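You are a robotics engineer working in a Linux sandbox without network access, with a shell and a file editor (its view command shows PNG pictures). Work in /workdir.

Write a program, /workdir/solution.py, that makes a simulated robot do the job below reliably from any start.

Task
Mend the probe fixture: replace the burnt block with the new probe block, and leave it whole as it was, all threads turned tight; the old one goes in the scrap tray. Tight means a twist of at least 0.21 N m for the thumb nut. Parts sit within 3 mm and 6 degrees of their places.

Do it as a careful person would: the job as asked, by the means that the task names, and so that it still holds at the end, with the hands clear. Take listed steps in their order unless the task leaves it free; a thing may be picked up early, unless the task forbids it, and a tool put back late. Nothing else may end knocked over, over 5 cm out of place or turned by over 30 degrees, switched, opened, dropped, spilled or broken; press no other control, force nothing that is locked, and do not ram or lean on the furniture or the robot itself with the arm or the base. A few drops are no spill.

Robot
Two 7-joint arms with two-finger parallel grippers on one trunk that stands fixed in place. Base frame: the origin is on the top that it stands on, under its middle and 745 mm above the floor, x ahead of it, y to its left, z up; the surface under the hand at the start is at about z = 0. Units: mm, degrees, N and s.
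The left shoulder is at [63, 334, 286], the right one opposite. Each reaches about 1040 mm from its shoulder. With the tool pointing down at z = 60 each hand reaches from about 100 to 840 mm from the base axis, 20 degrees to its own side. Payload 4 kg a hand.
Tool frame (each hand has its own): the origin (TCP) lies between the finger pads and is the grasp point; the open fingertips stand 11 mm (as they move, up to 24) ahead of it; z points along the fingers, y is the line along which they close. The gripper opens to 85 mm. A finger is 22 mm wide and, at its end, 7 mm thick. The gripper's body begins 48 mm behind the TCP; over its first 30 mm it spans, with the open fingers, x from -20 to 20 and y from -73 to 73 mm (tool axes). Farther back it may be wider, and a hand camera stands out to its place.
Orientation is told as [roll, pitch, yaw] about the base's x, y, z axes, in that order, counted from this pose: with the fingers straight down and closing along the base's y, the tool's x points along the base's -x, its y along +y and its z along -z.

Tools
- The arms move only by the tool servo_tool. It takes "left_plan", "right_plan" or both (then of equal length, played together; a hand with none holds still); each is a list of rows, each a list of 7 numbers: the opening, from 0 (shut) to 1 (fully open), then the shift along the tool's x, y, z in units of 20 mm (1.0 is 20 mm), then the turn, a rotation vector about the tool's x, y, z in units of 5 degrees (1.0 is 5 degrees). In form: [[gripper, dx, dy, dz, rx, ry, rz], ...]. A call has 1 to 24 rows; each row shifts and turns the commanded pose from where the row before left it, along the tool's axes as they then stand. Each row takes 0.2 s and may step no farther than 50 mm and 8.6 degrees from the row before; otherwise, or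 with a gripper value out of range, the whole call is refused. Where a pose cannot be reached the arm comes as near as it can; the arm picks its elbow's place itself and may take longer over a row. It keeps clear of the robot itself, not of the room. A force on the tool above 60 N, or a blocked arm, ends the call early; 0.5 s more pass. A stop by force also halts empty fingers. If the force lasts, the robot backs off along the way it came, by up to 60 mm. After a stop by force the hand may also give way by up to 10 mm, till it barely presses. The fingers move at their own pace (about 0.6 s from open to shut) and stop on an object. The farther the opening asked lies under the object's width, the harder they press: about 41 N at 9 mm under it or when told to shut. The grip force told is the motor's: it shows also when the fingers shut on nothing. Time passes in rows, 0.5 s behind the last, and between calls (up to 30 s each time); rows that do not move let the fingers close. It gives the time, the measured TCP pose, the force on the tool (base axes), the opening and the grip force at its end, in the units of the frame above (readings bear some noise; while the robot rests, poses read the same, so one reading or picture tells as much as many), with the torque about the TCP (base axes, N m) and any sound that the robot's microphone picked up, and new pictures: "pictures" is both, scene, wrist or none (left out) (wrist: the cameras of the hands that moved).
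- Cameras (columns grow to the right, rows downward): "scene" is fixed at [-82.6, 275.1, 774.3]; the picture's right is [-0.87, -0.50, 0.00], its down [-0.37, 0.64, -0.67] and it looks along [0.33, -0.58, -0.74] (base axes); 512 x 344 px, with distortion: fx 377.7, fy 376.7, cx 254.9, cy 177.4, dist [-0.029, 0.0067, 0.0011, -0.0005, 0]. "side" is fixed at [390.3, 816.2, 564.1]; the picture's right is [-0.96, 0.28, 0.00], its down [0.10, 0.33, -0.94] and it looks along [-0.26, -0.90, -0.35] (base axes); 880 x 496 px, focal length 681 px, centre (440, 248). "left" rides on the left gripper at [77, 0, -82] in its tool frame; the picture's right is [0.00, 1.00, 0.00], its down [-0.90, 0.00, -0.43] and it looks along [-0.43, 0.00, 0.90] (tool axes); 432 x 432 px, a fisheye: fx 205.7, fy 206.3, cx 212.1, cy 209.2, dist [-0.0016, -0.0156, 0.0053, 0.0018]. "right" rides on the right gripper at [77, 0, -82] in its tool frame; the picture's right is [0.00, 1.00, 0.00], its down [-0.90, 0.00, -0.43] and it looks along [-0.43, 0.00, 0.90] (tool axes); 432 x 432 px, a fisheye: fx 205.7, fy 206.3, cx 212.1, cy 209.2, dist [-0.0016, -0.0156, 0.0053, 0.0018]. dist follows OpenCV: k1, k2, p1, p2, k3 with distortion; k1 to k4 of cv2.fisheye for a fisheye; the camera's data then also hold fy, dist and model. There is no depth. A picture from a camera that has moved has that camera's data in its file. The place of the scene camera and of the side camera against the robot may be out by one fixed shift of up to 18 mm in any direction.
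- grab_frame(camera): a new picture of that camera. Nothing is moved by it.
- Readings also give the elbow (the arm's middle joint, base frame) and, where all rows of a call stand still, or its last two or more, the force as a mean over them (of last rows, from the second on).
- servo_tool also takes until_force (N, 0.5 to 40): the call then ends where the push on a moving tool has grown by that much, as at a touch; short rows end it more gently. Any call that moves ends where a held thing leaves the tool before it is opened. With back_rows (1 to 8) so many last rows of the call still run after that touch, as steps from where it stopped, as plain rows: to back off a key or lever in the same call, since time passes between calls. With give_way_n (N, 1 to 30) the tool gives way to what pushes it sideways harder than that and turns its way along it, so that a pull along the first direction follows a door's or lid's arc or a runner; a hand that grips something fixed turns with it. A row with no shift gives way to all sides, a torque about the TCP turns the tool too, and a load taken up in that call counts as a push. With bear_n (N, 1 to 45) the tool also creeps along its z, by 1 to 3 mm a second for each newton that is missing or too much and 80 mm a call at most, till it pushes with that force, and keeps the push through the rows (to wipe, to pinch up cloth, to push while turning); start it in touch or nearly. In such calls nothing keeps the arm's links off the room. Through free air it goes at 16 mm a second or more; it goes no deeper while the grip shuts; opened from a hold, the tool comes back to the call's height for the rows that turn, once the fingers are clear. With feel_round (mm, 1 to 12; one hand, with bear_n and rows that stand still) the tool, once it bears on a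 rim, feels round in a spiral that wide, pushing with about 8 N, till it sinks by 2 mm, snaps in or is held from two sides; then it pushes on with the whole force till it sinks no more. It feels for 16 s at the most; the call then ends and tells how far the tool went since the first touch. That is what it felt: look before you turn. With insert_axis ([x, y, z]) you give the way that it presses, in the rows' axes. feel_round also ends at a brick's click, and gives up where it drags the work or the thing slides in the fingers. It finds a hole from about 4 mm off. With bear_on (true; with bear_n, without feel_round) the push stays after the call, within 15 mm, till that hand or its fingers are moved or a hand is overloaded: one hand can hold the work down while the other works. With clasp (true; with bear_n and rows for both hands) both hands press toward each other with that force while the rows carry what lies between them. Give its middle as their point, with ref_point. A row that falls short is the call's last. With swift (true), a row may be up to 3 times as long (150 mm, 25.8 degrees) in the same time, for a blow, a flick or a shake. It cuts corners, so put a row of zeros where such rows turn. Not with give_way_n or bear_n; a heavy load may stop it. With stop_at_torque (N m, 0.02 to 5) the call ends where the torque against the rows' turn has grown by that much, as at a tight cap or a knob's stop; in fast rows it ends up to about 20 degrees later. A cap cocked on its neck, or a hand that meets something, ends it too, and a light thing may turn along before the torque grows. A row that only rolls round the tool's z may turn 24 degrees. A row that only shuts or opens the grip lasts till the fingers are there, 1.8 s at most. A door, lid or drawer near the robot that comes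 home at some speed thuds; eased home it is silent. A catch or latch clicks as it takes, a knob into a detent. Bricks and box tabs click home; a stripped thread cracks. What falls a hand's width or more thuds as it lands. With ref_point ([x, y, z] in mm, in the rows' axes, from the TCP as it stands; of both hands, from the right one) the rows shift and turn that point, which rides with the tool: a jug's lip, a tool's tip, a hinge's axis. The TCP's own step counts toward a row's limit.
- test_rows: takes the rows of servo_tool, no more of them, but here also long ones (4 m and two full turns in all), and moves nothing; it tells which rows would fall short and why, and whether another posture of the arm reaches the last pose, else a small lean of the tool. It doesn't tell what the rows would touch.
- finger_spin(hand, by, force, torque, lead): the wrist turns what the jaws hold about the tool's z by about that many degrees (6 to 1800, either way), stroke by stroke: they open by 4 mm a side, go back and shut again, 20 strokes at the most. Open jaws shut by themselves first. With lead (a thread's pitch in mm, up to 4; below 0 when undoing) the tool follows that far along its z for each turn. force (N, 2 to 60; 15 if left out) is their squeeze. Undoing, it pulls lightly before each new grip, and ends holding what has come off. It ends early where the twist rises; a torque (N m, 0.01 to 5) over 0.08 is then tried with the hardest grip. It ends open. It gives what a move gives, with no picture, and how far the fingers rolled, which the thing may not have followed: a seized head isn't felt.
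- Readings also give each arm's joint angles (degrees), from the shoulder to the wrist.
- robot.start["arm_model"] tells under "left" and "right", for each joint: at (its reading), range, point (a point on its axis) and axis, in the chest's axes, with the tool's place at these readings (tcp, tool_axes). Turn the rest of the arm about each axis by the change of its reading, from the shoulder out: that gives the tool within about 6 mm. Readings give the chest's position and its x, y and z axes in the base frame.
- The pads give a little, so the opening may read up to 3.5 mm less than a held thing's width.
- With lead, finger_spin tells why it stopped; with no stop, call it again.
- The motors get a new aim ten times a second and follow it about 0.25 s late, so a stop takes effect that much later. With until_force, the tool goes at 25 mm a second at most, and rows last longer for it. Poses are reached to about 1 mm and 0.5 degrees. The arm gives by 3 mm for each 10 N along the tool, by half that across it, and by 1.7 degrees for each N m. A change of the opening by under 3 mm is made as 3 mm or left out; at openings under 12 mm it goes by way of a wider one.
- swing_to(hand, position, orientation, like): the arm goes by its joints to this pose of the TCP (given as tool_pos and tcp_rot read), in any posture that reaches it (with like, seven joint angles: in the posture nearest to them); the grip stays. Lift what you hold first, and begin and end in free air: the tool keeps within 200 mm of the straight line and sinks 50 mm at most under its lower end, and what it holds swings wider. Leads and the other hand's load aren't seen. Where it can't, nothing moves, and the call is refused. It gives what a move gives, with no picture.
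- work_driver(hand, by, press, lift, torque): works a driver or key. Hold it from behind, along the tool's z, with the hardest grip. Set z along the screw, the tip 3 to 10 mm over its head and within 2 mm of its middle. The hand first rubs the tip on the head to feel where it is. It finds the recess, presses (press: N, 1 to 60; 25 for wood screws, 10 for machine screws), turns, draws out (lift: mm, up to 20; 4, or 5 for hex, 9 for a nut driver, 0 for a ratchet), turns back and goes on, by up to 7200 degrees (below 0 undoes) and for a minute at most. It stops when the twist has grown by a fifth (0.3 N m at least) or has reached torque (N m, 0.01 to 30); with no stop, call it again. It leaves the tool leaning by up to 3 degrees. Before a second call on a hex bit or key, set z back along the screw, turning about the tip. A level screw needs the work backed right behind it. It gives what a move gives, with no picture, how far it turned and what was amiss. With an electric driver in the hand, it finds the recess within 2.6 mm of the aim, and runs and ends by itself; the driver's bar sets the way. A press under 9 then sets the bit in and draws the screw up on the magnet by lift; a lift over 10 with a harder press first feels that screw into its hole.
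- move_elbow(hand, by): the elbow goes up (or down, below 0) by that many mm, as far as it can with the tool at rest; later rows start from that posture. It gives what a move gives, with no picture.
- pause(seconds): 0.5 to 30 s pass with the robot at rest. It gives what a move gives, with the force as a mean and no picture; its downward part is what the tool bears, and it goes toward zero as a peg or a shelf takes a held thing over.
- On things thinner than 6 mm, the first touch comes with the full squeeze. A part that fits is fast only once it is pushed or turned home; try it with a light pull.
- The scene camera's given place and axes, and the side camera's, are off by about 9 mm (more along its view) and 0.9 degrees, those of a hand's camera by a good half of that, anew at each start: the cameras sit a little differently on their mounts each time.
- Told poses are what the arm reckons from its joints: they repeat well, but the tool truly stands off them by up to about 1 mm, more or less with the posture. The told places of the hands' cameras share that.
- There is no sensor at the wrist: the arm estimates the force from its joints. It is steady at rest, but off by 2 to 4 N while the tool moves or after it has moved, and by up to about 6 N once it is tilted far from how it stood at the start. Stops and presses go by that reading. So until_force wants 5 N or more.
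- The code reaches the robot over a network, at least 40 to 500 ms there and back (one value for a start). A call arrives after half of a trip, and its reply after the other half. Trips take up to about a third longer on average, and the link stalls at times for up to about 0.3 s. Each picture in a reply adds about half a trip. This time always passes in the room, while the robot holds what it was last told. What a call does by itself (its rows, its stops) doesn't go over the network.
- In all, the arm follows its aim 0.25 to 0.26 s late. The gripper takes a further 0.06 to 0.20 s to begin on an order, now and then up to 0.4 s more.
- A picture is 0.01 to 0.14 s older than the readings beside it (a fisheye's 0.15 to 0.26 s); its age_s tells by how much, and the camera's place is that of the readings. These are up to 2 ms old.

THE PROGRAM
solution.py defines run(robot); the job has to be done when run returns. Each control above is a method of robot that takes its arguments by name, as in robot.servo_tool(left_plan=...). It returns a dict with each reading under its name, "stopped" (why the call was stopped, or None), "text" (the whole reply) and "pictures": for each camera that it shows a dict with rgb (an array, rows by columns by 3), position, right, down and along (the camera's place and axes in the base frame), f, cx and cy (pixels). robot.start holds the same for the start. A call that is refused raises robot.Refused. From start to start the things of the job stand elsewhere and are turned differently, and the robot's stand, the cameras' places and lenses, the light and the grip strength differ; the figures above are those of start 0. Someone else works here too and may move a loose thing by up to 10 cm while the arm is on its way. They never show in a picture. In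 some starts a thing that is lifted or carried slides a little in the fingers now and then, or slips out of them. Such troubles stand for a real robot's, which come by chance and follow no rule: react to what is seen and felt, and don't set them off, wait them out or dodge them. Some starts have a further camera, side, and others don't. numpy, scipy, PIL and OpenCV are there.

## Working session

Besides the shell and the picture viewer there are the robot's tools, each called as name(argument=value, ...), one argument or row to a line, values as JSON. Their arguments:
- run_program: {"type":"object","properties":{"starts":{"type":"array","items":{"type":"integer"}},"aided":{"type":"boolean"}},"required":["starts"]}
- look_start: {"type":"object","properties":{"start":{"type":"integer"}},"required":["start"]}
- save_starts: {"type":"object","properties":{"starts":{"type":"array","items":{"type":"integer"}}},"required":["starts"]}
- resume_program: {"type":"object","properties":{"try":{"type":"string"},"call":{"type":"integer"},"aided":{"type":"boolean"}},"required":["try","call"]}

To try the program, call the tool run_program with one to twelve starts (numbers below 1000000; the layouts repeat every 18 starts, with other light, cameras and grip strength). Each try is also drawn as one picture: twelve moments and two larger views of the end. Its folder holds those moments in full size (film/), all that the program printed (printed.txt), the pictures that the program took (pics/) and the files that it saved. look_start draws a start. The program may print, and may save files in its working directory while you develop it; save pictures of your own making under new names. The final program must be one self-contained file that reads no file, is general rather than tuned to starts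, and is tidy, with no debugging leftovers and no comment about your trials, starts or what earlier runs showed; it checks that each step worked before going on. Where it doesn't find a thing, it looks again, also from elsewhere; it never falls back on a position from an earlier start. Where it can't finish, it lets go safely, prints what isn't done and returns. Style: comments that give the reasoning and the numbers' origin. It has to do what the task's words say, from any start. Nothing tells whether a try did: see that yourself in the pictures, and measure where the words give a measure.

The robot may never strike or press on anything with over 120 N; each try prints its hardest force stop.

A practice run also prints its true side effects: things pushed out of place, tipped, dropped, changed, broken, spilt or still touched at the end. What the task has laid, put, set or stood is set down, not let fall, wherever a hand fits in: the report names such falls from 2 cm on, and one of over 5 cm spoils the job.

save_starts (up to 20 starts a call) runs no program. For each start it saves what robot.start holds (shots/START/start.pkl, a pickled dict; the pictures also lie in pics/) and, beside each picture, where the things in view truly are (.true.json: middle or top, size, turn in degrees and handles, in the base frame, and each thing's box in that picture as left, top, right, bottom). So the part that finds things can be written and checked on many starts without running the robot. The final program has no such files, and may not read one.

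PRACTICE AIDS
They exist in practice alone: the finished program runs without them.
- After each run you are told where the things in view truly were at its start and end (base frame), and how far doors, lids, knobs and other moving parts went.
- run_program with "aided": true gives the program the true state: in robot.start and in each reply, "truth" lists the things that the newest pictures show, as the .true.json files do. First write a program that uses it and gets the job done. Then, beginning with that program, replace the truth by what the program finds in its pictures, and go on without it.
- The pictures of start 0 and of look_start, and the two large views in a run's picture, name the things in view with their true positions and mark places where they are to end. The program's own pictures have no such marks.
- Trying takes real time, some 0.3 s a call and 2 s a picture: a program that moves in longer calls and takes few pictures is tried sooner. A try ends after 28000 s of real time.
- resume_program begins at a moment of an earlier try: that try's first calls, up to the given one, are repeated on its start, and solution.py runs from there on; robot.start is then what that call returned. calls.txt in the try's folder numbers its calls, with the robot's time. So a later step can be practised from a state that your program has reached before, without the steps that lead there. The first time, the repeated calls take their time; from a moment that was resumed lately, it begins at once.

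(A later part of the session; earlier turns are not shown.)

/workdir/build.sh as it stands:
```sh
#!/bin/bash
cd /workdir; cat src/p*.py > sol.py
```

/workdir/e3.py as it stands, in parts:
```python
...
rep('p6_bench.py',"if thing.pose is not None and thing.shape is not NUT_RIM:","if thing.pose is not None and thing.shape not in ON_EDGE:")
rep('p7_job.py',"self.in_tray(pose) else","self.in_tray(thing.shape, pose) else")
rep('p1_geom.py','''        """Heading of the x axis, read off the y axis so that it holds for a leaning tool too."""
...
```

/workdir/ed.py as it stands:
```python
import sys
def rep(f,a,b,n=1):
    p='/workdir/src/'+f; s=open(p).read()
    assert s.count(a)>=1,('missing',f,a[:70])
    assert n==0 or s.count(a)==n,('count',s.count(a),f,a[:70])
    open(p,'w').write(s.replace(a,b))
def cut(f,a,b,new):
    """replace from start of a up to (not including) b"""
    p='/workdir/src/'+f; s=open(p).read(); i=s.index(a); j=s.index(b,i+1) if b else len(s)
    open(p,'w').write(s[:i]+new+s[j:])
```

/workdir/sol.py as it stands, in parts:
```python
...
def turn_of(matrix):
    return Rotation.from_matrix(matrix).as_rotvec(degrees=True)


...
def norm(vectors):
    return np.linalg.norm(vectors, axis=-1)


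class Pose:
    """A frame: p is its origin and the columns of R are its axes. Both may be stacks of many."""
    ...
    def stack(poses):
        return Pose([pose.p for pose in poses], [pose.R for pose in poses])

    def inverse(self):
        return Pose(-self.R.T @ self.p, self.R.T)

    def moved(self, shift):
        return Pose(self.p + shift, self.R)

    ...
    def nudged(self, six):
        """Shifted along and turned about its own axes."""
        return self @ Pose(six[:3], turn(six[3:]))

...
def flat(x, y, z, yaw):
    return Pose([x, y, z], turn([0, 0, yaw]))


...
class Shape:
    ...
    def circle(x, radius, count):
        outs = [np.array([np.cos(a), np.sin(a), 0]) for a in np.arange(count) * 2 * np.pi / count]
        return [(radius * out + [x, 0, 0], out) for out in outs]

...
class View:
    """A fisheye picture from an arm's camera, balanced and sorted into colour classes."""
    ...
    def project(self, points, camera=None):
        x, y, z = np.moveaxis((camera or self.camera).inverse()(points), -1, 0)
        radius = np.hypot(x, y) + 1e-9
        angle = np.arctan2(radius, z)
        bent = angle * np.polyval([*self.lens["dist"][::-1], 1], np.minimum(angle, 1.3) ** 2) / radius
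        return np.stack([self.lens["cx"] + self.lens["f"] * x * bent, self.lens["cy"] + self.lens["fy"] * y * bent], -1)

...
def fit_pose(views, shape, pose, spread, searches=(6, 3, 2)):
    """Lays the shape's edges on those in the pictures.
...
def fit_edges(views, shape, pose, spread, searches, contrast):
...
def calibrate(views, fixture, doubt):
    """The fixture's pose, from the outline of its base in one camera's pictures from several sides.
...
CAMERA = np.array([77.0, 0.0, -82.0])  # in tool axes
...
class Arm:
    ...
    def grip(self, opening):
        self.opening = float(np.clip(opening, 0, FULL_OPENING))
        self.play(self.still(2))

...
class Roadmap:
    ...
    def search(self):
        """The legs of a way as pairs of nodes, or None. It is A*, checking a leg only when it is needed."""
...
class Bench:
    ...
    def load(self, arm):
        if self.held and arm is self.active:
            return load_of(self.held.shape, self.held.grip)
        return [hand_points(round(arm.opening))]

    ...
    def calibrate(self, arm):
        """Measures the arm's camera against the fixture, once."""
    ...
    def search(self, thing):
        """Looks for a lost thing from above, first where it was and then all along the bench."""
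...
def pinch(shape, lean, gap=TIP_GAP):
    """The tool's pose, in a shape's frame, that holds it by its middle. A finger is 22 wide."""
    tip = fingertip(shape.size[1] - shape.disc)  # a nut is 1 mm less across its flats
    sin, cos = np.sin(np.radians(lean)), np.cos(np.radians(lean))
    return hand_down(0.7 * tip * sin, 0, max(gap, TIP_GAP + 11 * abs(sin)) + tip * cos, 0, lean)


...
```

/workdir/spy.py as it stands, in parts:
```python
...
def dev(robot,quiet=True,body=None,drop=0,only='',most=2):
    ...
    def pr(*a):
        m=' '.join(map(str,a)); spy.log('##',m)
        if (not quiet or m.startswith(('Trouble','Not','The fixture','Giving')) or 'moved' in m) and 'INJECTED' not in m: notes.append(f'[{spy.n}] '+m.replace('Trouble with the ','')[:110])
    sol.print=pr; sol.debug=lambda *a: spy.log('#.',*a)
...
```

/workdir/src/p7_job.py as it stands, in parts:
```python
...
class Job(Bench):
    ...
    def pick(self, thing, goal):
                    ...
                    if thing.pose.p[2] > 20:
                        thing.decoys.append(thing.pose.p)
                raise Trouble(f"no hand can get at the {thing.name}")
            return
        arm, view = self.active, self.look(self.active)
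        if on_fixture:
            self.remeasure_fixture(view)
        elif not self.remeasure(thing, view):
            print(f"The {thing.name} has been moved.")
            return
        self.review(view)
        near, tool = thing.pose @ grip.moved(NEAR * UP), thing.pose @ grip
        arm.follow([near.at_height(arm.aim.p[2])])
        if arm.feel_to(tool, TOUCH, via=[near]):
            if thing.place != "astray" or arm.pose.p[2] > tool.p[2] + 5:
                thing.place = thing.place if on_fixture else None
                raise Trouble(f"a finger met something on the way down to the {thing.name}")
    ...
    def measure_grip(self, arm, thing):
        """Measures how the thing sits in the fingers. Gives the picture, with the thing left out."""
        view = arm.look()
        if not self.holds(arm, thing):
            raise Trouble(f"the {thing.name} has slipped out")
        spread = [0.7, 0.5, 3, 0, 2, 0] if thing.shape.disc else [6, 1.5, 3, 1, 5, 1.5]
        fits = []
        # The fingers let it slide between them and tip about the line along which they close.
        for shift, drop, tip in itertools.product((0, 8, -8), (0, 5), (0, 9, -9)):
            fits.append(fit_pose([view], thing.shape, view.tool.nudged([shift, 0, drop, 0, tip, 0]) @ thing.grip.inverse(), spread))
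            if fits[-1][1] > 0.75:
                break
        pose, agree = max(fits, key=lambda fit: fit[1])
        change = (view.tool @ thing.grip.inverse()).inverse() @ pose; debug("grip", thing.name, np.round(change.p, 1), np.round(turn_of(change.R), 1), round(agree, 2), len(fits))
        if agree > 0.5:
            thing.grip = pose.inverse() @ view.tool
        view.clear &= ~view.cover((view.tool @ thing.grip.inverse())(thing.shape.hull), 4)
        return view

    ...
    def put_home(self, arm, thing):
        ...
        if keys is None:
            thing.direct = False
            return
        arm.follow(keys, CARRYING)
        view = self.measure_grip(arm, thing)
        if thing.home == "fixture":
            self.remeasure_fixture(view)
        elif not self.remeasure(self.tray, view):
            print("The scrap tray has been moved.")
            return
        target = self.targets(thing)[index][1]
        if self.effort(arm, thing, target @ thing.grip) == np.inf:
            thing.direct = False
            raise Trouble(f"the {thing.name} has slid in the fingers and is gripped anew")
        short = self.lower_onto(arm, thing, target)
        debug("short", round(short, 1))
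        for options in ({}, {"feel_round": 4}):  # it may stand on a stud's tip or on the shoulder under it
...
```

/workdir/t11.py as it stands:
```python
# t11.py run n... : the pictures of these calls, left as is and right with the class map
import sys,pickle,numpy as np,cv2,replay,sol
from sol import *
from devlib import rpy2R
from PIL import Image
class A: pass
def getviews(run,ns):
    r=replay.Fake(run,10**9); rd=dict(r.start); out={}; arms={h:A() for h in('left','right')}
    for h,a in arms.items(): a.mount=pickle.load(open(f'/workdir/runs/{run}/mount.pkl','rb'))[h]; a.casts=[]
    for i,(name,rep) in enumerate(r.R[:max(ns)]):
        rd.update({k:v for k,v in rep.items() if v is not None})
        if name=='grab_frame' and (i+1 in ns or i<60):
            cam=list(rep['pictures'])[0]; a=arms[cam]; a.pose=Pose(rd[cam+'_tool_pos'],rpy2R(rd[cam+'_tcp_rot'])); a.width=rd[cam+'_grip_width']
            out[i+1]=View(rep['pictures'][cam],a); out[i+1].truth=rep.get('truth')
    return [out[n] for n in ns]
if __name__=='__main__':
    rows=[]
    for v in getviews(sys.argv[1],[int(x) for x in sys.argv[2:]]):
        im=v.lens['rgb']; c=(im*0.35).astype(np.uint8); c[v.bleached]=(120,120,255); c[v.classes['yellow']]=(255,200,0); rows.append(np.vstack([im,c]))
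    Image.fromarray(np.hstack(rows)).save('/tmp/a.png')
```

```bash
cd /workdir; ls runs/030_start26 | head; ls runs/030_start26/pics | tail -22 | tr '\n' ' '; sed -n '255,325p' runs/030_start26/calls.txt | cut -c1-200 | grep -v test_rows
```

```text
calls.txt
film
film.png
pics
printed.txt
solution.py
312_left.json 312_left.png 317_left.json 317_left.png 321_left.json 321_left.png 324_left.json 324_left.png 329_left.json 329_left.png 340_left.json 340_left.png 345_left.json 345_left.png 349_left.json 349_left.png 352_left.json 352_left.png 358_left.json 358_left.png 390_left.json 390_left.png 256 554.4 s servo_tool
257 554.6 s grab_frame
258 556.0 s servo_tool
259 558.1 s servo_tool
260 559.5 s servo_tool
261 560.6 s servo_tool
262 565.5 s servo_tool
263 566.7 s servo_tool
264 567.8 s servo_tool
266 571.8 s servo_tool
267 572.0 s grab_frame
268 573.3 s servo_tool
269 575.0 s servo_tool
270 576.3 s servo_tool
271 577.4 s servo_tool
272 577.6 s grab_frame
275 580.2 s servo_tool
276 580.4 s grab_frame
277 581.7 s servo_tool
278 583.9 s servo_tool
279 584.1 s grab_frame
280 585.7 s servo_tool
281 586.8 s servo_tool
283 590.4 s servo_tool
284 590.5 s grab_frame
285 591.8 s servo_tool
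286 593.7 s servo_tool
287 595.2 s servo_tool
288 596.3 s servo_tool
289 603.0 s servo_tool
290 604.2 s servo_tool
291 605.3 s servo_tool
293 609.0 s servo_tool
294 609.2 s grab_frame
295 610.5 s servo_tool
296 612.2 s servo_tool
297 613.7 s servo_tool
298 614.9 s servo_tool
299 615.0 s grab_frame
302 617.3 s servo_tool
303 617.5 s grab_frame
304 618.8 s servo_tool
305 620.9 s servo_tool
306 621.1 s grab_frame
307 622.7 s servo_tool
308 623.8 s servo_tool
310 629.1 s servo_tool
311 629.2 s grab_frame
312 630.5 s servo_tool
313 632.8 s servo_tool
314 634.2 s servo_tool
315 635.3 s servo_tool
318 637.4 s servo_tool
319 639.4 s servo_tool
320 645.6 s servo_tool
321 652.5 s servo_tool
322 659.5 s servo_tool
323 665.6 s servo_tool
324 671.5 s servo_tool
325 677.4 s servo_tool
```

```bash
cd /workdir; python3 - <<'E'
from PIL import Image
import json,glob
fs=sorted(glob.glob('runs/030_start26/pics/*.png'))[-14:]
print([f[-13:-4] for f in fs])
for f in fs:
    j=json.load(open(f[:-3]+'json')); print(f[-13:-4],[round(x,1) for x in j['position']],[round(x,2) for x in j['down']])
ims=[Image.open(f).crop((116,150,316,350)).resize((300,300),Image.LANCZOS) for f in fs[2:]]
W=Image.new('RGB',(1800,600))
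for i,im in enumerate(ims): W.paste(im,(300*(i%6),300*(i//6)))
W.save('/tmp/a.png')
E
```

```text
['/293_left', '/296_left', '/301_left', '/312_left', '/317_left', '/321_left', '/324_left', '/329_left', '/340_left', '/345_left', '/349_left', '/352_left', '/358_left', '/390_left']
/293_left [192.0, -293.4, 137.0] [0.0, 0.9, 0.43]
/296_left [191.1, -294.2, 109.1] [0.0, 0.9, 0.43]
/301_left [176.1, -80.1, 186.4] [-0.0, 0.9, 0.43]
/312_left [271.5, -283.0, 110.0] [-0.01, 0.86, 0.51]
/317_left [272.1, -286.9, 126.4] [-0.0, 0.84, 0.54]
/321_left [310.8, -265.7, 137.5] [-0.45, 0.78, 0.43]
/324_left [310.6, -265.6, 108.5] [-0.45, 0.78, 0.43]
/329_left [214.8, -69.8, 185.6] [-0.45, 0.78, 0.44]
/340_left [64.1, -233.6, 111.0] [-0.0, 0.86, 0.51]
/345_left [63.5, -242.3, 124.6] [0.0, 0.82, 0.57]
/349_left [62.8, -227.6, 137.1] [-0.0, 0.9, 0.44]
/352_left [62.9, -227.5, 109.9] [-0.0, 0.9, 0.43]
/358_left [214.7, -70.3, 186.4] [-0.45, 0.78, 0.43]
/390_left [250.9, -5.3, 183.9] [-0.9, 0.02, 0.43]
```

View /tmp/a.png

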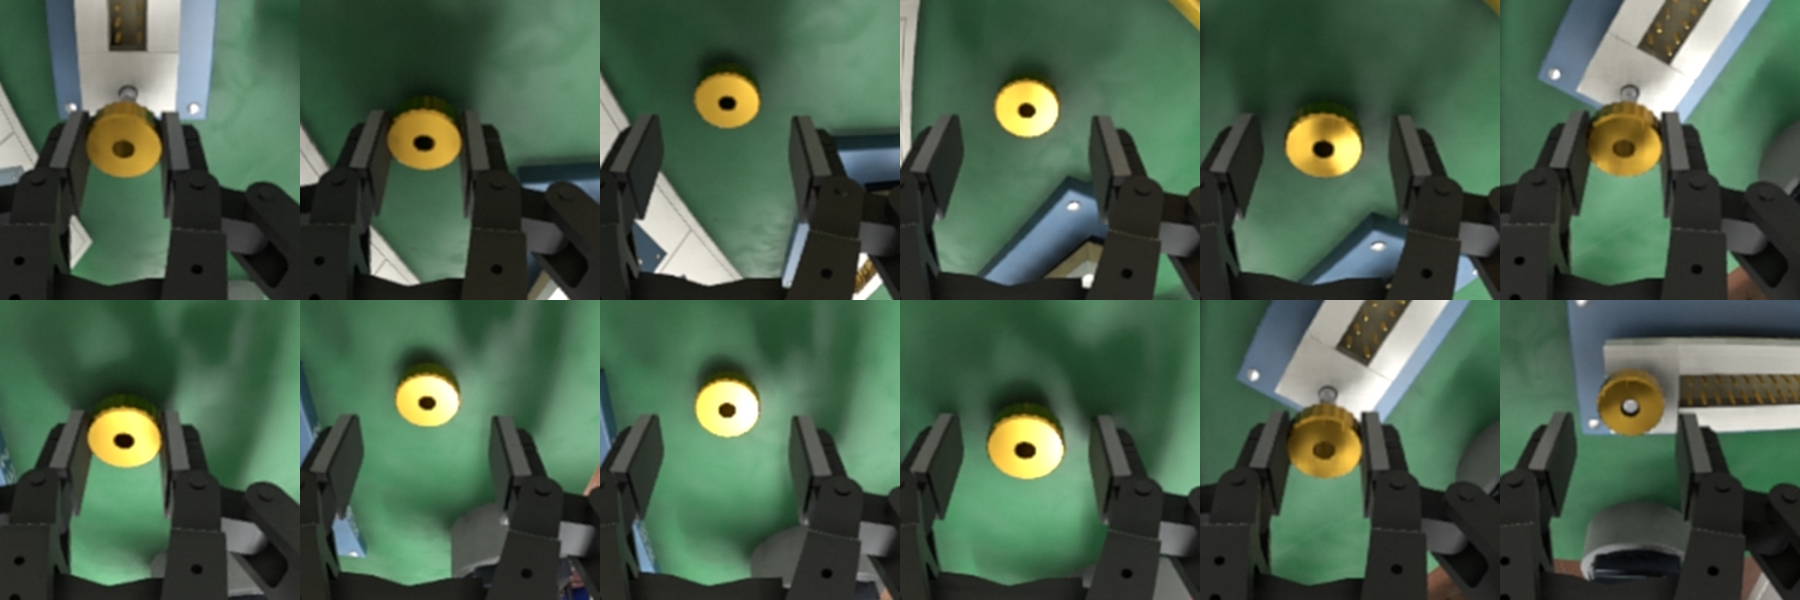

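```bash
cd /workdir; for f in runs/031_start*/log.txt runs/024_start*/log.txt; do awk -v f=$f '/put_home\/measure_grip/{p=1} /set_aside\/measure_grip/{p=0} p&&/#. grip thumb/{g=$0} p&&/#. fixture/{x=$0} p&&/#. (short|felt)/&&g{sub(/#. grip thumb nut/,"",g); print substr(f,6,11),g,substr(x,11),$2,$3; g=""} ' $f; done | tr -s ' ' | head -60; grep -h "#. felt" runs/031*/log.txt | wc -l;  grep -h "#. short" runs/031*/log.txt | awk '{printf "%s ",$3}'
```

```text
031_start19 [-0.3 0.5 -1.3] [-0. -1.7 -0. ] 0.94 1 0.81 [1.2 0.3] short -1.8
031_start19 [-0.4 -0.1 -1.9] [-0. -3.8 0. ] 0.94 1 0.75 [0.8 0.2] short -2.0
031_start20 [-0.7 0.6 -1.2] [-0. -2.4 0. ] 0.82 1 1.0 [2.1 0.2] short -1.4
031_start20 [-0.5 0.4 -1.2] [ 0. -2.7 -0. ] 1.0 1 0.75 [1.8 0. ] short -1.6
031_start21 [-0.1 0.1 -0.1] [ 0. -0.7 0. ] 1.0 1 0.85 [1.1 0.3] short -0.5
031_start21 [-0.6 -0.5 -1.7] [-0. -2.8 -0. ] 1.0 1 0.75 [0.9 0.2] short -1.9
031_start23 [-0.5 -0.4 -1.1] [-0. -2.8 -0. ] 1.0 1 0.85 [1. 0.3] short -1.2
031_start23 [-0.2 -0.1 -1.1] [-0. -1.9 -0. ] 0.94 1 0.75 [1.3 0.1] short -1.3
031_start24 [ 0.1 -0. -0.2] [ 0. -0.9 -0. ] 0.94 1 0.81 [1.1 0.2] short -0.9
031_start24 [-0.5 0.3 -1.9] [ 0. -3.2 -0. ] 1.0 1 0.71 [0.6 0.2] short -2.1
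031_start25 [-0.7 -0.3 -0.8] [ 0. -2.8 0. ] 0.88 1 0.83 [1. 0.4] short -1.0
031_start25 [-0.5 0.3 -1.5] [ 0. -2.8 -0. ] 1.0 1 0.75 [0.4 0.2] short -2.1
031_start26 [-0.5 -0.3 -1. ] [ 0. -1.1 -0. ] 0.82 1 1.0 [0.9 0.2] short -1.2
031_start26 [-0.4 0.1 -1.6] [ 0. -2.5 0. ] 0.94 1 0.65 [1.4 0. ] short -1.6
031_start27 [-0.3 0.7 -0.7] [-0. -1.6 -0. ] 1.0 1 0.66 [0.3 0.2] short -1.0
031_start27 [-0.4 0.7 -1.4] [-0. -2.6 -0. ] 0.94 1 0.7 [0.9 0. ] short -1.6
031_start28 [-0.3 0.5 -1. ] [ 0. -2.3 0. ] 1.0 1 0.83 [1.5 0.4] short -1.1
031_start28 [-0.7 0.3 -1.6] [ 0. -3.2 -0. ] 1.0 1 0.7 [0.6 0.2] short -1.6
031_start29 [-0.1 -0.6 -0.2] [-0. -1.5 -0. ] 0.81 1 1.0 [0.4 0.1] short -0.6
031_start29 [-0.2 0.3 -0.7] [ 0. -0.6 -0. ] 1.0 1 1.0 [0.6 0.1] short -0.9
031_start30 [-0.2 -0.3 -1.2] [-0. -1.9 0. ] 1.0 1 0.84 [0.7 0.3] short -1.3
031_start30 [-0.6 -0.3 -1. ] [-0. -2.3 0. ] 1.0 1 0.67 [0.9 0.1] short -1.2
031_start31 [-0.1 0.3 -1.5] [-0. -2.7 -0. ] 0.81 1 0.85 [0.5 0.3] short -1.8
031_start31 [-0.7 0.4 -2.5] [-0. -1.8 0. ] 1.0 1 0.79 [0.7 0.3] short -2.8
024_start0/ [-0.2 0.2 -0.6] [ 0. 0.4 -0. ] 0.93 1 0.78 [2.3 0.3] short -1.2
024_start0/ [-3.1 0.2 -3.1] [ 0. -1.9 -0. ] 1.0 1 0.75 [1.7 0.3] short 2.5
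024_start0/ [ 0.8 0.5 -0. ] [-0. -0.8 0. ] 0.36 18 0.66 [0.7 0.1] short 0.2
024_start1/ [-1.6 0.9 -2.2] [ 0. 1. -0.] 1.0 1 0.85 [0.8 0.2] short -2.4
024_start1/ [-2.7 0.2 -2.6] [-0. -0.6 -0. ] 0.82 1 0.7 [0.8 0.1] short 2.7
024_start1/ [-1.2 0.1 -2. ] [ 0. -0.1 -0. ] 0.94 1 0.68 [0.2 0. ] short -1.9
024_start3/ [-3. 0.5 -3.5] [ 0. -0.3 0. ] 1.0 1 0.81 [0.9 0.1] short 2.0
024_start4/ [-0.2 -0.3 0.1] [-0. -1.3 0. ] 0.88 1 1.0 [0.7 0.1] short -0.1
024_start4/ [-0.3 -0. -0.4] [ 0. -0.2 0. ] 1.0 1 1.0 [0.4 0.1] short -0.6
024_start5/ [-2.2 0.8 -3.2] [ 0. -0.6 0. ] 1.0 1 0.83 [0.4 0.4] short 0.7
024_start5/ [ 1.7 -0.1 2.1] [0. 8.6 0. ] 0.0 18 0.77 [0.8 0.1] short 0.3
024_start8/ [-1.4 0.3 -2.6] [ 0. -0.9 0. ] 1.0 1 0.61 [0.2 0. ] short 1.5
024_start8/ [ 0.4 0.6 -0.4] [-0. -0.3 0. ] 0.82 1 0.75 [0.6 0. ] short -0.7
024_start9/ [ 0. -0.4 -0.9] [-0. -1.1 -0. ] 1.0 1 0.84 [0.2 0. ] short -1.0
024_start9/ [-0.3 -0.2 -1.1] [ 0. -2.5 -0. ] 0.88 1 0.73 [0.7 0.1] short -1.2
14
0.5 -0.5 -0.4 -1.8 -2.0 -0.1 0.2 0.4 -1.4 -1.6 0.5 -0.8 8.9 -0.5 -1.9 1.0 25.1 -0.0 -1.2 -1.3 0.7 25.5 7.9 -0.9 -2.1 1.2 -0.4 0.3 -1.0 -2.1 0.9 -0.2 0.1 -1.2 -1.6 -0.5 24.5 -0.9 -1.0 -1.6 -0.1 26.0 -0.1 -1.1 -1.6 -0.5 0.5 -0.2 -0.6 -0.9 0.1 -0.2 -0.1 -1.3 -1.2 0.5 24.1 8.7 -1.8 -2.8 
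```

```bash
cd /workdir; cat runs/030_start26/pics/301_left.json; ls runs/030_start26/pics/*left.png | head -14 | tr '\n' ' '; cat > t12.py <<'E'
# views from the pics folder of a run without logs
import json,glob,numpy as np,sol
from sol import *
from PIL import Image
class A: pass
C=Pose(CAMERA,Rotation.from_matrix(np.column_stack([[0,1,0],[-0.9026,0,-0.4305],[-0.4305,0,0.9026]])).as_matrix())
def view(f,arm,w=85):
    j=json.load(open(f[:-3]+'json')); j['rgb']=np.array(Image.open(f).convert('RGB'))
    cam=Pose(j['position'],Rotation.from_matrix(np.column_stack([j[k] for k in('right','down','along')])).as_matrix())
    arm.pose=cam@C.inverse(); arm.width=w
    return View(j,arm)
def arm():
    a=A(); a.mount=np.zeros(6); a.casts=[]; return a
E
python3 - <<'E'
import sys; sys.path.insert(0,'/workdir')
from t12 import *
a=arm(); fs=sorted(glob.glob('/workdir/runs/030_start26/pics/*left.png'))
vs=[view(f,a) for f in fs[:12]]
for f,v in zip(fs,vs): print(f[-12:],np.round(v.tool.p),round(float(v.tool.yaw)))
E
```

```text
{"position": [176.1, -80.1, 186.4], "right": [-1.0, 0.0, -0.0009], "down": [-0.0004, 0.9014, 0.4329], "along": [0.0008, 0.4329, -0.9014], "f": 205.7, "cx": 212.1, "cy": 209.2, "fy": 206.3, "dist": [-0.0016, -0.0156, 0.0053, 0.0018], "model": "fisheye", "age_s": 0.225}runs/030_start26/pics/000_left.png runs/030_start26/pics/004_left.png runs/030_start26/pics/015_left.png runs/030_start26/pics/019_left.png runs/030_start26/pics/023_left.png runs/030_start26/pics/028_left.png runs/030_start26/pics/033_left.png runs/030_start26/pics/039_left.png runs/030_start26/pics/076_left.png runs/030_start26/pics/081_left.png runs/030_start26/pics/086_left.png runs/030_start26/pics/118_left.png runs/030_start26/pics/124_left.png runs/030_start26/pics/128_left.png 000_left.png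 [459.  -6. 371.] -180
004_left.png [290. 299. 368.] 0
015_left.png [186. -52. 314.] -60
019_left.png [190.   1. 144.] -60
023_left.png [190. -70. 143.] -150
028_left.png [189. -70. 144.] 30
033_left.png [ 190. -140.  143.] 150
039_left.png [ 176. -126.  105.] -90
076_left.png [ 256. -216.   43.] 0
081_left.png [ 256. -216.   52.] 0
086_left.png [177.  -3. 106.] -60
118_left.png [ 191. -216.   43.] -30
```

```bash
cd /workdir; cat > t13.py <<'E'
from t12 import *
import cv2
a=arm(); P='/workdir/runs/030_start26/pics/%03d_left.png'
vs=[view(P%n,a) for n in(15,19,23,28,33)]
fx,ag=calibrate(vs,flat(177,-65,0,-90),30); print(fx.p,ag,a.mount)
ims=[]
for n in (301,329,358,296,324):
    v=view(P%n,a,29); g=pinch(NUT,0,NUT_GAP); nom=v.tool@g.inverse()
    for c in NUT.contrasts:
        pose,agree=fit_edges([v],NUT,nom,[0.7,0.5,3,0,2,0],(6,3,2),c); ch=nom.inverse()@pose
        print(n,np.round(ch.p,1),np.round(turn_of(ch.R),1),round(agree,2))
        im=cv2.resize(v.lens['rgb'],None,fx=6,fy=6,interpolation=cv2.INTER_CUBIC)
        for ps,col in((nom,(255,0,0)),(pose,(0,0,255))):
            for p in v.project(ps(NUT.points)): cv2.circle(im,tuple(np.int32(p*6+2.5)),2,col,-1)
        m=np.int32(v.project(nom([0,0,16]))*6); ims.append(im[m[1]-200:m[1]+160,m[0]-180:m[0]+180])
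Image.fromarray(np.vstack([np.hstack(ims[0::2]),np.hstack(ims[1::2])])).save('/tmp/a.png')
E
python3 t13.py
```

```text
[176.38577886 -64.82273557   0.        ] 0.855 [ 5.71235514  4.94001588  3.06876914 -0.77237861  0.47254746  0.24348497]
301 [-0.1  1.6 -0.8] [ 0.  -2.2  0. ] 0.67
301 [-0.1  1.6 -0.6] [ 0.  -1.8  0. ] 0.67
329 [ 0.   1.5 -0.9] [ 0. -2. -0.] 0.56
329 [-0.1  1.5 -1. ] [-0. -2. -0.] 0.56
358 [0.2 1.4 0.4] [ 0.  -0.8 -0. ] 0.88
358 [0.2 1.3 0.5] [ 0.  -0.3 -0. ] 0.81
296 [-0.3  1.7 -1.3] [-0.  -2.6  0. ] 1.0
296 [-0.3  1.6 -1.1] [ 0.  -2.4  0. ] 0.94
324 [-0.1  1.7 -1.1] [-0.  -2.3 -0. ] 1.0
324 [ 0.   1.7 -0.7] [-0.  -1.6 -0. ] 0.93
```

View /tmp/a.png

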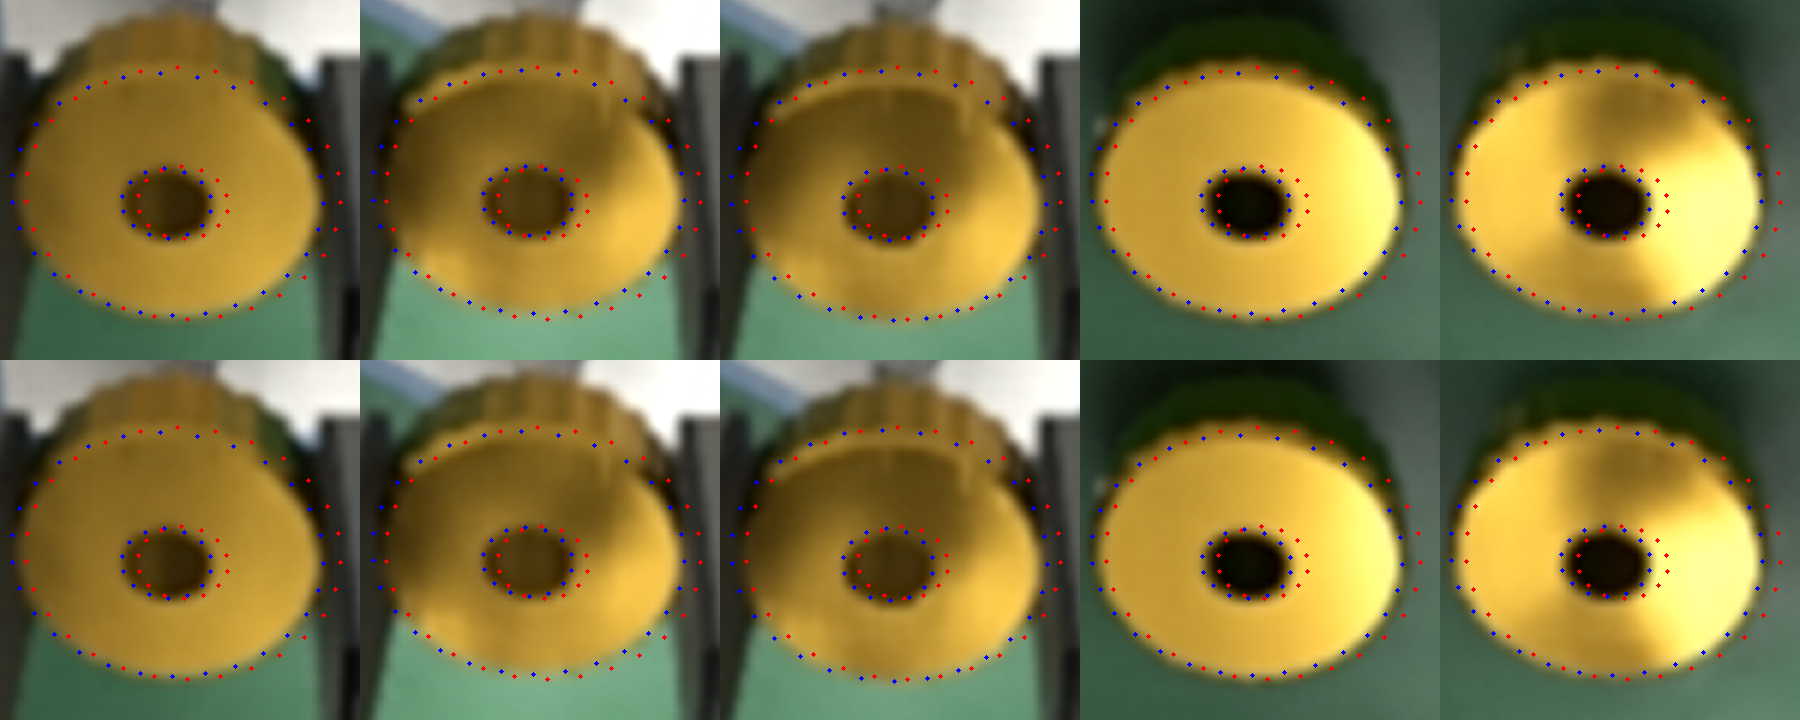

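```bash
cd /workdir; cat > gnut.py <<'E'
import glob,re,sys,numpy as np
from scipy.spatial.transform import Rotation
key=sys.argv[2] if len(sys.argv)>2 else 'thumb'
out=[]
for f in sorted(glob.glob(sys.argv[1]+'/log.txt')):
    if '028' in f: continue
    pose=None; last=''; at=None
    for l in open(f):
        m=re.search(r'\[(\S+), (\S+), (\S+)\] \[(\S+), (\S+), (\S+)\] F',l)
        if m: pose=np.array(m.groups(),float)
        if 'measure_grip/look' in l: last=l
        if l.startswith('#. grip '+key) and last:
            T=[(np.array(a.split(','),float),float(b),float(c)) for a,b,c in re.findall(key+r'\[([^\]]*)\](-?\d+)/(\d+)',last)]
            if T:
                t=min(T,key=lambda t:np.linalg.norm(t[0]-pose[:3]))
                R=Rotation.from_euler('xyz',pose[3:],degrees=True).as_matrix()@np.diag([-1,1,-1])
                d=R.T@(t[0]-pose[:3]); lean=np.degrees(np.arccos(min(1,-R[2,2])))
                if np.linalg.norm(d)<60: out.append((f.split('/')[1],last.split()[0],last.split()[2][:8],d.round(1),t[2],round(lean),' '.join(l.split()[4:])))
            last=''
print(len(out))
up=[o for o in out if o[5]<3]
print('upright',len(up),'true z in tool pct',np.percentile([o[3][2] for o in up],[0,5,50,95,100]),'x',np.percentile([o[3][0] for o in up],[0,5,50,95,100]))
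for o in up:
    if o[4]>1 or key=='thumb' and(abs(o[3][0])>2 or o[3][2]>22.3): print(*o)
E
python3 gnut.py 'runs/0[123]*'
```

```text
140
upright 132 true z in tool pct [15.1  17.61 21.85 23.2  25.9 ] x [-2.7   -1.545  0.15   1.69   3.1  ]
023_start8 54 set_asid [ 1.  -0.4 22.9] 0.0 0 [ 0.3 0.5 -1.3] [0. 0.2 0. ] 0.93 1
024_start1 71 set_asid [ 1.3 -0.5 23.2] 1.0 0 [-0.4 0.7 -1.2] [0. 2. 0.] 0.79 1
024_start1 105 set_asid [ 0.4 -0.2 23.2] 0.0 0 [-0.3 0.8 -0.9] [-0. 1.1 -0. ] 0.79 1
024_start1 473 set_asid [ 2.1  0.5 17.5] 179.0 0 [ 4.3 -0.1 4.9] [ 0. 0.3 -0. ] 1.0 1
024_start2 55 set_asid [-2.7 -0.5 22.7] 0.0 0 [-1.3 -0.2 -1.6] [-0. 2.1 -0. ] 0.86 1
024_start4 218 put_home [-1.6 -0.6 20.4] 2.0 0 [-0.3 -0. -0.4] [ 0. -0.2 0. ] 1.0 1
024_start5 71 set_asid [ 0.5  0.6 22.9] 0.0 0 [-1.6 0.5 -2.6] [-0. 0.9 -0. ] 0.93 1
024_start5 104 set_asid [-0.1  0.3 22.7] 0.0 0 [ 0.4 0.1 -0.4] [ 0. 0.2 -0. ] 0.71 18
024_start5 309 put_home [-2.3  0.3 21.2] 0.0 0 [ 1.7 -0.1 2.1] [0. 8.6 0. ] 0.0 18
024_start8 54 set_asid [ 0.4  0.2 22.4] 0.0 0 [ 0.5 0.4 -0.8] [ 0. -0.2 -0. ] 0.93 1
024_start9 89 set_asid [-0.7  0.  22.7] 1.0 0 [-0.3 0.5 0.1] [ 0. -0.9 -0. ] 0.79 1
025_start0 72 set_asid [-0.4  0.7 22.5] 0.0 0 [-0.1 0.5 -2.4] [-0. -0.7 -0. ] 0.93 1
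025_start0 106 set_asid [ 1.4  0.2 22.4] 1.0 0 [ 0.3 0.8 -0.9] [ 0. -0.2 -0. ] 1.0 1
025_start4 54 set_asid [-0.1  0.2 22.4] 0.0 0 [ 0.1 -0.2 -2. ] [-0. -0.6 -0. ] 1.0 1
025_start8 88 set_asid [ 1.6 -0.4 23.3] 0.0 0 [-0.5 1.1 -0.8] [-0. -2.6 0. ] 0.94 1
025_start9 54 set_asid [ 0.6 -0.6 23.2] 0.0 0 [-0.1 0.4 -1.4] [-0. -0.7 -0. ] 1.0 1
025_start9 88 set_asid [ 0.1 -0.7 23.3] 1.0 0 [-0.1 0.5 -0.9] [ 0. 0.2 -0. ] 0.79 1
026_start4 55 set_asid [ 1.3  0.  22.6] 0.0 0 [ 0. 0.5 -2.4] [-0. -0.4 -0. ] 1.0 1
027_start1 104 set_asid [ 0.2 -0.  22.7] 0.0 0 [ 0.3 0.7 -2.2] [-0. -0.7 0. ] 1.0 1
027_start11 54 set_asid [-0.4  0.2 22.9] 0.0 0 [-0.1 0.2 -1.1] [ 0. -2.2 -0. ] 0.86 1
027_start11 88 set_asid [ 1.1  0.1 22.8] 0.0 0 [-0.2 -0.3 -2.2] [ 0. -1.4 0. ] 1.0 1
027_start2 55 set_asid [ 1.   0.2 23.1] 0.0 0 [ 4.7 -0.3 3.5] [-0. -5.7 -0. ] 1.0 2
027_start4 88 set_asid [ 0.9  0.4 22.4] 1.0 0 [ 0.1 0.1 -1.6] [ 0. 0.5 -0. ] 0.93 1
027_start6 71 set_asid [ 2.1 -0.1 23.3] 0.0 0 [ 0.1 0.3 -1.9] [0. 0.5 0. ] 0.93 1
027_start6 105 set_asid [ 0.  -0.8 22.5] 1.0 0 [-0.2 0.4 -1.2] [-0. 0.1 -0. ] 0.93 1
027_start8 88 set_asid [ 1.   0.4 23. ] 0.0 0 [-0.6 1. -0.7] [-0. -2.9 0. ] 1.0 1
027_start9 55 set_asid [-0.2 -0.5 22.9] 0.0 0 [ 0. 0.5 -1.9] [ 0. 0.3 -0. ] 1.0 1
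029_start1 69 set_asid [ 1.3 -0.2 22.2] 2.0 0 [-0.2 0.6 -0.8] [ 0. -0.8 0. ] 1.0 1
029_start1 103 set_asid [-0.   0.5 23.1] 0.0 0 [-0.2 0.7 -2.1] [-0. -1.4 -0. ] 0.94 1
029_start14 56 set_asid [ 0.8 -0.1 23. ] 0.0 0 [ 0.3 -0.5 -2.2] [0. 0.2 0. ] 0.94 1
029_start14 155 set_asid [ 2.5  0.1 15.6] 2.0 0 [ 0.2 -0.1 0.8] [-0. -0.1 -0. ] 1.0 1
029_start14 199 set_asid [-2.3  0.2 18.9] 179.0 0 [ 0.2 -0.1 -0.2] [ 0. -1.6 0. ] 0.94 1
029_start14 382 set_asid [ 2.  -0.2 15.2] 3.0 0 [-0. -0.2 0.6] [-0. -1.5 0. ] 0.93 1
029_start3 55 set_asid [ 0.8 -0.2 25.9] 0.0 0 [ 0.2 0.3 -4.2] [ 0. -1.5 -0. ] 0.86 1
029_start3 105 set_asid [ 2.3  0.  17.3] 4.0 0 [ 0.5 -0.1 1.3] [-0. 3.8 -0. ] 1.0 1
029_start3 215 set_asid [-0.3  0.3 18.4] 180.0 0 [0.6 0.3 0. ] [-0. -0.1 -0. ] 1.0 1
029_start3 383 set_asid [ 3.1  0.2 15.1] 2.0 0 [0.5 0.1 2.1] [ 0. 3.6 -0. ] 0.93 1
029_start5 117 set_asid [-0.4  0.  18.1] 6.0 0 [0.4 0.6 1.2] [-0. 4.1 -0. ] 0.94 1
029_start5 162 set_asid [-0.2 -0.2 18.2] 4.0 0 [-0.3 0.8 0.5] [-0. 0.7 -0. ] 1.0 1
029_start8 126 set_asid [-0.  -0.7 17.8] 180.0 0 [ 0.1 0.3 -0.1] [-0. -0.7 -0. ] 0.94 1
029_start8 143 set_asid [-0.2 -0.1 17.3] 180.0 0 [-0.5 0.3 -1.8] [ 0. -0.1 -0. ] 1.0 1
029_start9 55 set_asid [ 0.3 -0.1 22.4] 0.0 0 [-0. 0.7 -1.2] [ 0. -0.7 -0. ] 0.94 1
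029_start9 89 set_asid [ 0.7  0.1 22.7] 0.0 0 [ 0.3 -0.2 -2.5] [ 0. -0.4 0. ] 0.79 1
031_start19 106 set_asid [ 0.3  0.7 23.3] 0.0 0 [ 0.1 0.7 -0.7] [-0. -0.5 0. ] 0.93 1
031_start20 55 set_asid [ 1.5  0.1 22.4] 0.0 0 [-0. 0.3 -1.7] [ 0. -1.5 0. ] 0.79 1
031_start20 88 set_asid [ 0.6 -0.6 22.7] 0.0 0 [ 0. 0.7 -1.2] [ 0. -0.9 0. ] 0.93 1
031_start21 71 set_asid [ 0.4  0.1 22.9] 0.0 0 [ 0.2 -0. -2.5] [-0. -0.3 -0. ] 0.86 1
031_start23 71 set_asid [ 0.3 -0.8 22.4] 0.0 0 [-0.5 -0.5 -2.6] [ 0. -2.4 -0. ] 1.0 1
031_start24 72 set_asid [ 0.4  0.  22.4] 0.0 0 [-0.1 0.6 -2.2] [0. 0.4 0. ] 1.0 1
031_start24 254 put_home [ 0.4  0.5 20.3] 2.0 0 [ 0.1 -0. -0.2] [ 0. -0.9 -0. ] 0.94 1
031_start25 70 set_asid [ 0.2 -0.1 22.4] 0.0 0 [-0.2 0. -2.5] [-0. -0.5 -0. ] 0.94 1
031_start25 104 set_asid [-0.1 -0.4 22.6] 0.0 0 [-0. -0.1 -0.9] [0. 0.5 0. ] 1.0 1
031_start26 55 set_asid [-0.9  0.1 22.9] 1.0 0 [-0. -0.1 -2. ] [ 0. -1.2 -0. ] 0.93 1
031_start28 110 set_asid [-1.4  0.4 22.5] 0.0 0 [-0.2 0.2 0.1] [ 0. -1. -0.] 0.93 1
031_start29 101 set_asid [ 0.2  0.  16.5] 2.0 0 [-0.2 0.6 0.8] [-0. -0.2 -0. ] 1.0 1
031_start29 142 set_asid [ 1.8 -0.3 22.6] 0.0 0 [-0.2 -0.1 -1.4] [-0. -1.5 -0. ] 1.0 1
031_start29 254 set_asid [ 0.4  0.  17.7] 180.0 0 [-0.6 -0.2 -1. ] [-0. -0.2 -0. ] 1.0 1
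031_start29 323 put_home [-0.6 -0.9 20.6] 2.0 0 [-0.1 -0.6 -0.2] [-0. -1.5 -0. ] 0.81 1
031_start30 105 set_asid [-0.3 -0.  22.7] 0.0 0 [-0.1 -0.2 -1.6] [-0. -0.8 -0. ] 0.93 1
031_start31 71 set_asid [ 0.1  0.1 23.1] 0.0 0 [-0.1 -0. -2.1] [-0. -0.7 -0. ] 0.93 1
```

```bash
cd /workdir; python3 - <<'E'
from ed import *
rep('p7_job.py','''        spread = [0.7, 0.5, 3, 0, 2, 0] if thing.shape.disc else [6, 1.5, 3, 1, 5, 1.5]
        fits = []
        # The fingers let it slide between them and tip about the line along which they close.
        for shift, drop, tip in itertools.product((0, 8, -8), (0, 5), (0, 9, -9)):
            fits.append(fit_pose([view], thing.shape, view.tool.nudged([shift, 0, drop, 0, tip, 0]) @ thing.grip.inverse(), spread))
''','''        # A long part may slide between the fingers and tip about the line along which they close.
        # A nut, held by its middle, only sinks; left free to tip, its fit would take the chamfer for the rim.
        spread, starts = [6, 1.5, 3, 1, 5, 1.5], itertools.product((0, 8, -8), (0, 5), (0, 9, -9))
        if thing.shape.disc:
            spread, starts = [0, 1, 3, 0, 0, 0], [(0, 0, 0), (0, 5, 0)]
        fits = []
        for shift, drop, tip in starts:
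            fits.append(fit_pose([view], thing.shape, view.tool.nudged([shift, 0, drop, 0, tip, 0]) @ thing.grip.inverse(), spread))
''')
rep('p7_job.py','''print(f"The {thing.name} has been moved.")''','''print(f"The {thing.name} is not where it was last seen.")''')
rep('p7_job.py','''print("The scrap tray has been moved.")''','''print("The scrap tray is not where it was last seen.")''')
E
./build.sh; sed -i "s/or 'moved' in m/or 'last seen' in m/" spy.py; grep -n "look" runs/031_start20/log.txt | grep -n "pick/look\|put_home" | cut -c1-60 | sed -n 1,22p | tr '\n' ';'
```

```text
8:23:30 51.5 pick/look/look l 0  None None F None Tz 0 w Non;11:57:64 159.4 pick/look/look l 0  None None F None Tz 0 w N;14:91:97 263.8 pick/look/look l 0  None None F None Tz 0 w N;17:111:114 283.8 pick/look/look l 0  None None F None Tz 0 w;18:120:122 296.4 put_home/measure_grip/look l 0  None None F;19:128:127 304.0 put_home/look/look l 0  None None F None Tz;20:134:133 313.6 pick/look/look l 0  None None F None Tz 0 w;21:139:136 317.2 pick/look/look l 0  None None F None Tz 0 w;22:145:141 325.2 put_home/measure_grip/look l 0  None None F;23:154:146 332.7 put_home/look/look l 0  None None F None Tz;24:158:150 336.0 pick/look/look l 0  None None F None Tz 0 w;25:163:153 339.2 pick/look/look l 0  None None F None Tz 0 w;26:169:158 344.8 put_home/measure_grip/look l 0  None None F;27:178:163 351.5 put_home/look/look l 0  None None F None Tz;28:182:167 354.5 pick/look/look l 0  None None F None Tz 0 w;29:187:170 357.7 pick/look/look l 0  None None F None Tz 0 w;30:192:175 363.3 put_home/measure_grip/look l 0  None None F;31:249:228 491.1 put_home/look/look l 0  None None F None Tz;32:254:233 495.5 pick/look/look l 0  None None F None Tz 0 w;33:259:236 498.8 pick/look/look l 0  None None F None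 Tz 0 w;34:264:241 503.9 put_home/measure_grip/look l 0  None None F;35:303:276 610.5 put_home/look/look l 0  None None F None Tz;
```

```bash
cd /workdir; python3 - <<'E'
from t11 import *
vs=getviews('031_start20',[114,133,146,150,163])
poses=[flat(177,-165,24,-90),flat(154,152,0,-4),flat(177,-165,24,-90),None,flat(177,-165,34,-90)]
ims=[]
for v,p in zip(vs,poses):
    if p is None: continue
    xs,ys=np.meshgrid(np.arange(-110,110,0.25),np.arange(-55,55,0.25)); pts=p(np.stack([xs,-ys,0*xs+16],-1).reshape(-1,3))
    px=v.project(pts).reshape(*xs.shape,2).astype(np.float32)
    ims.append(cv2.remap(v.lens['rgb'],px[...,0],px[...,1],cv2.INTER_CUBIC))
Image.fromarray(np.vstack([np.hstack(ims[:2]),np.hstack(ims[2:])])).save('/tmp/a.png')
E
```

```text
(no output)
```

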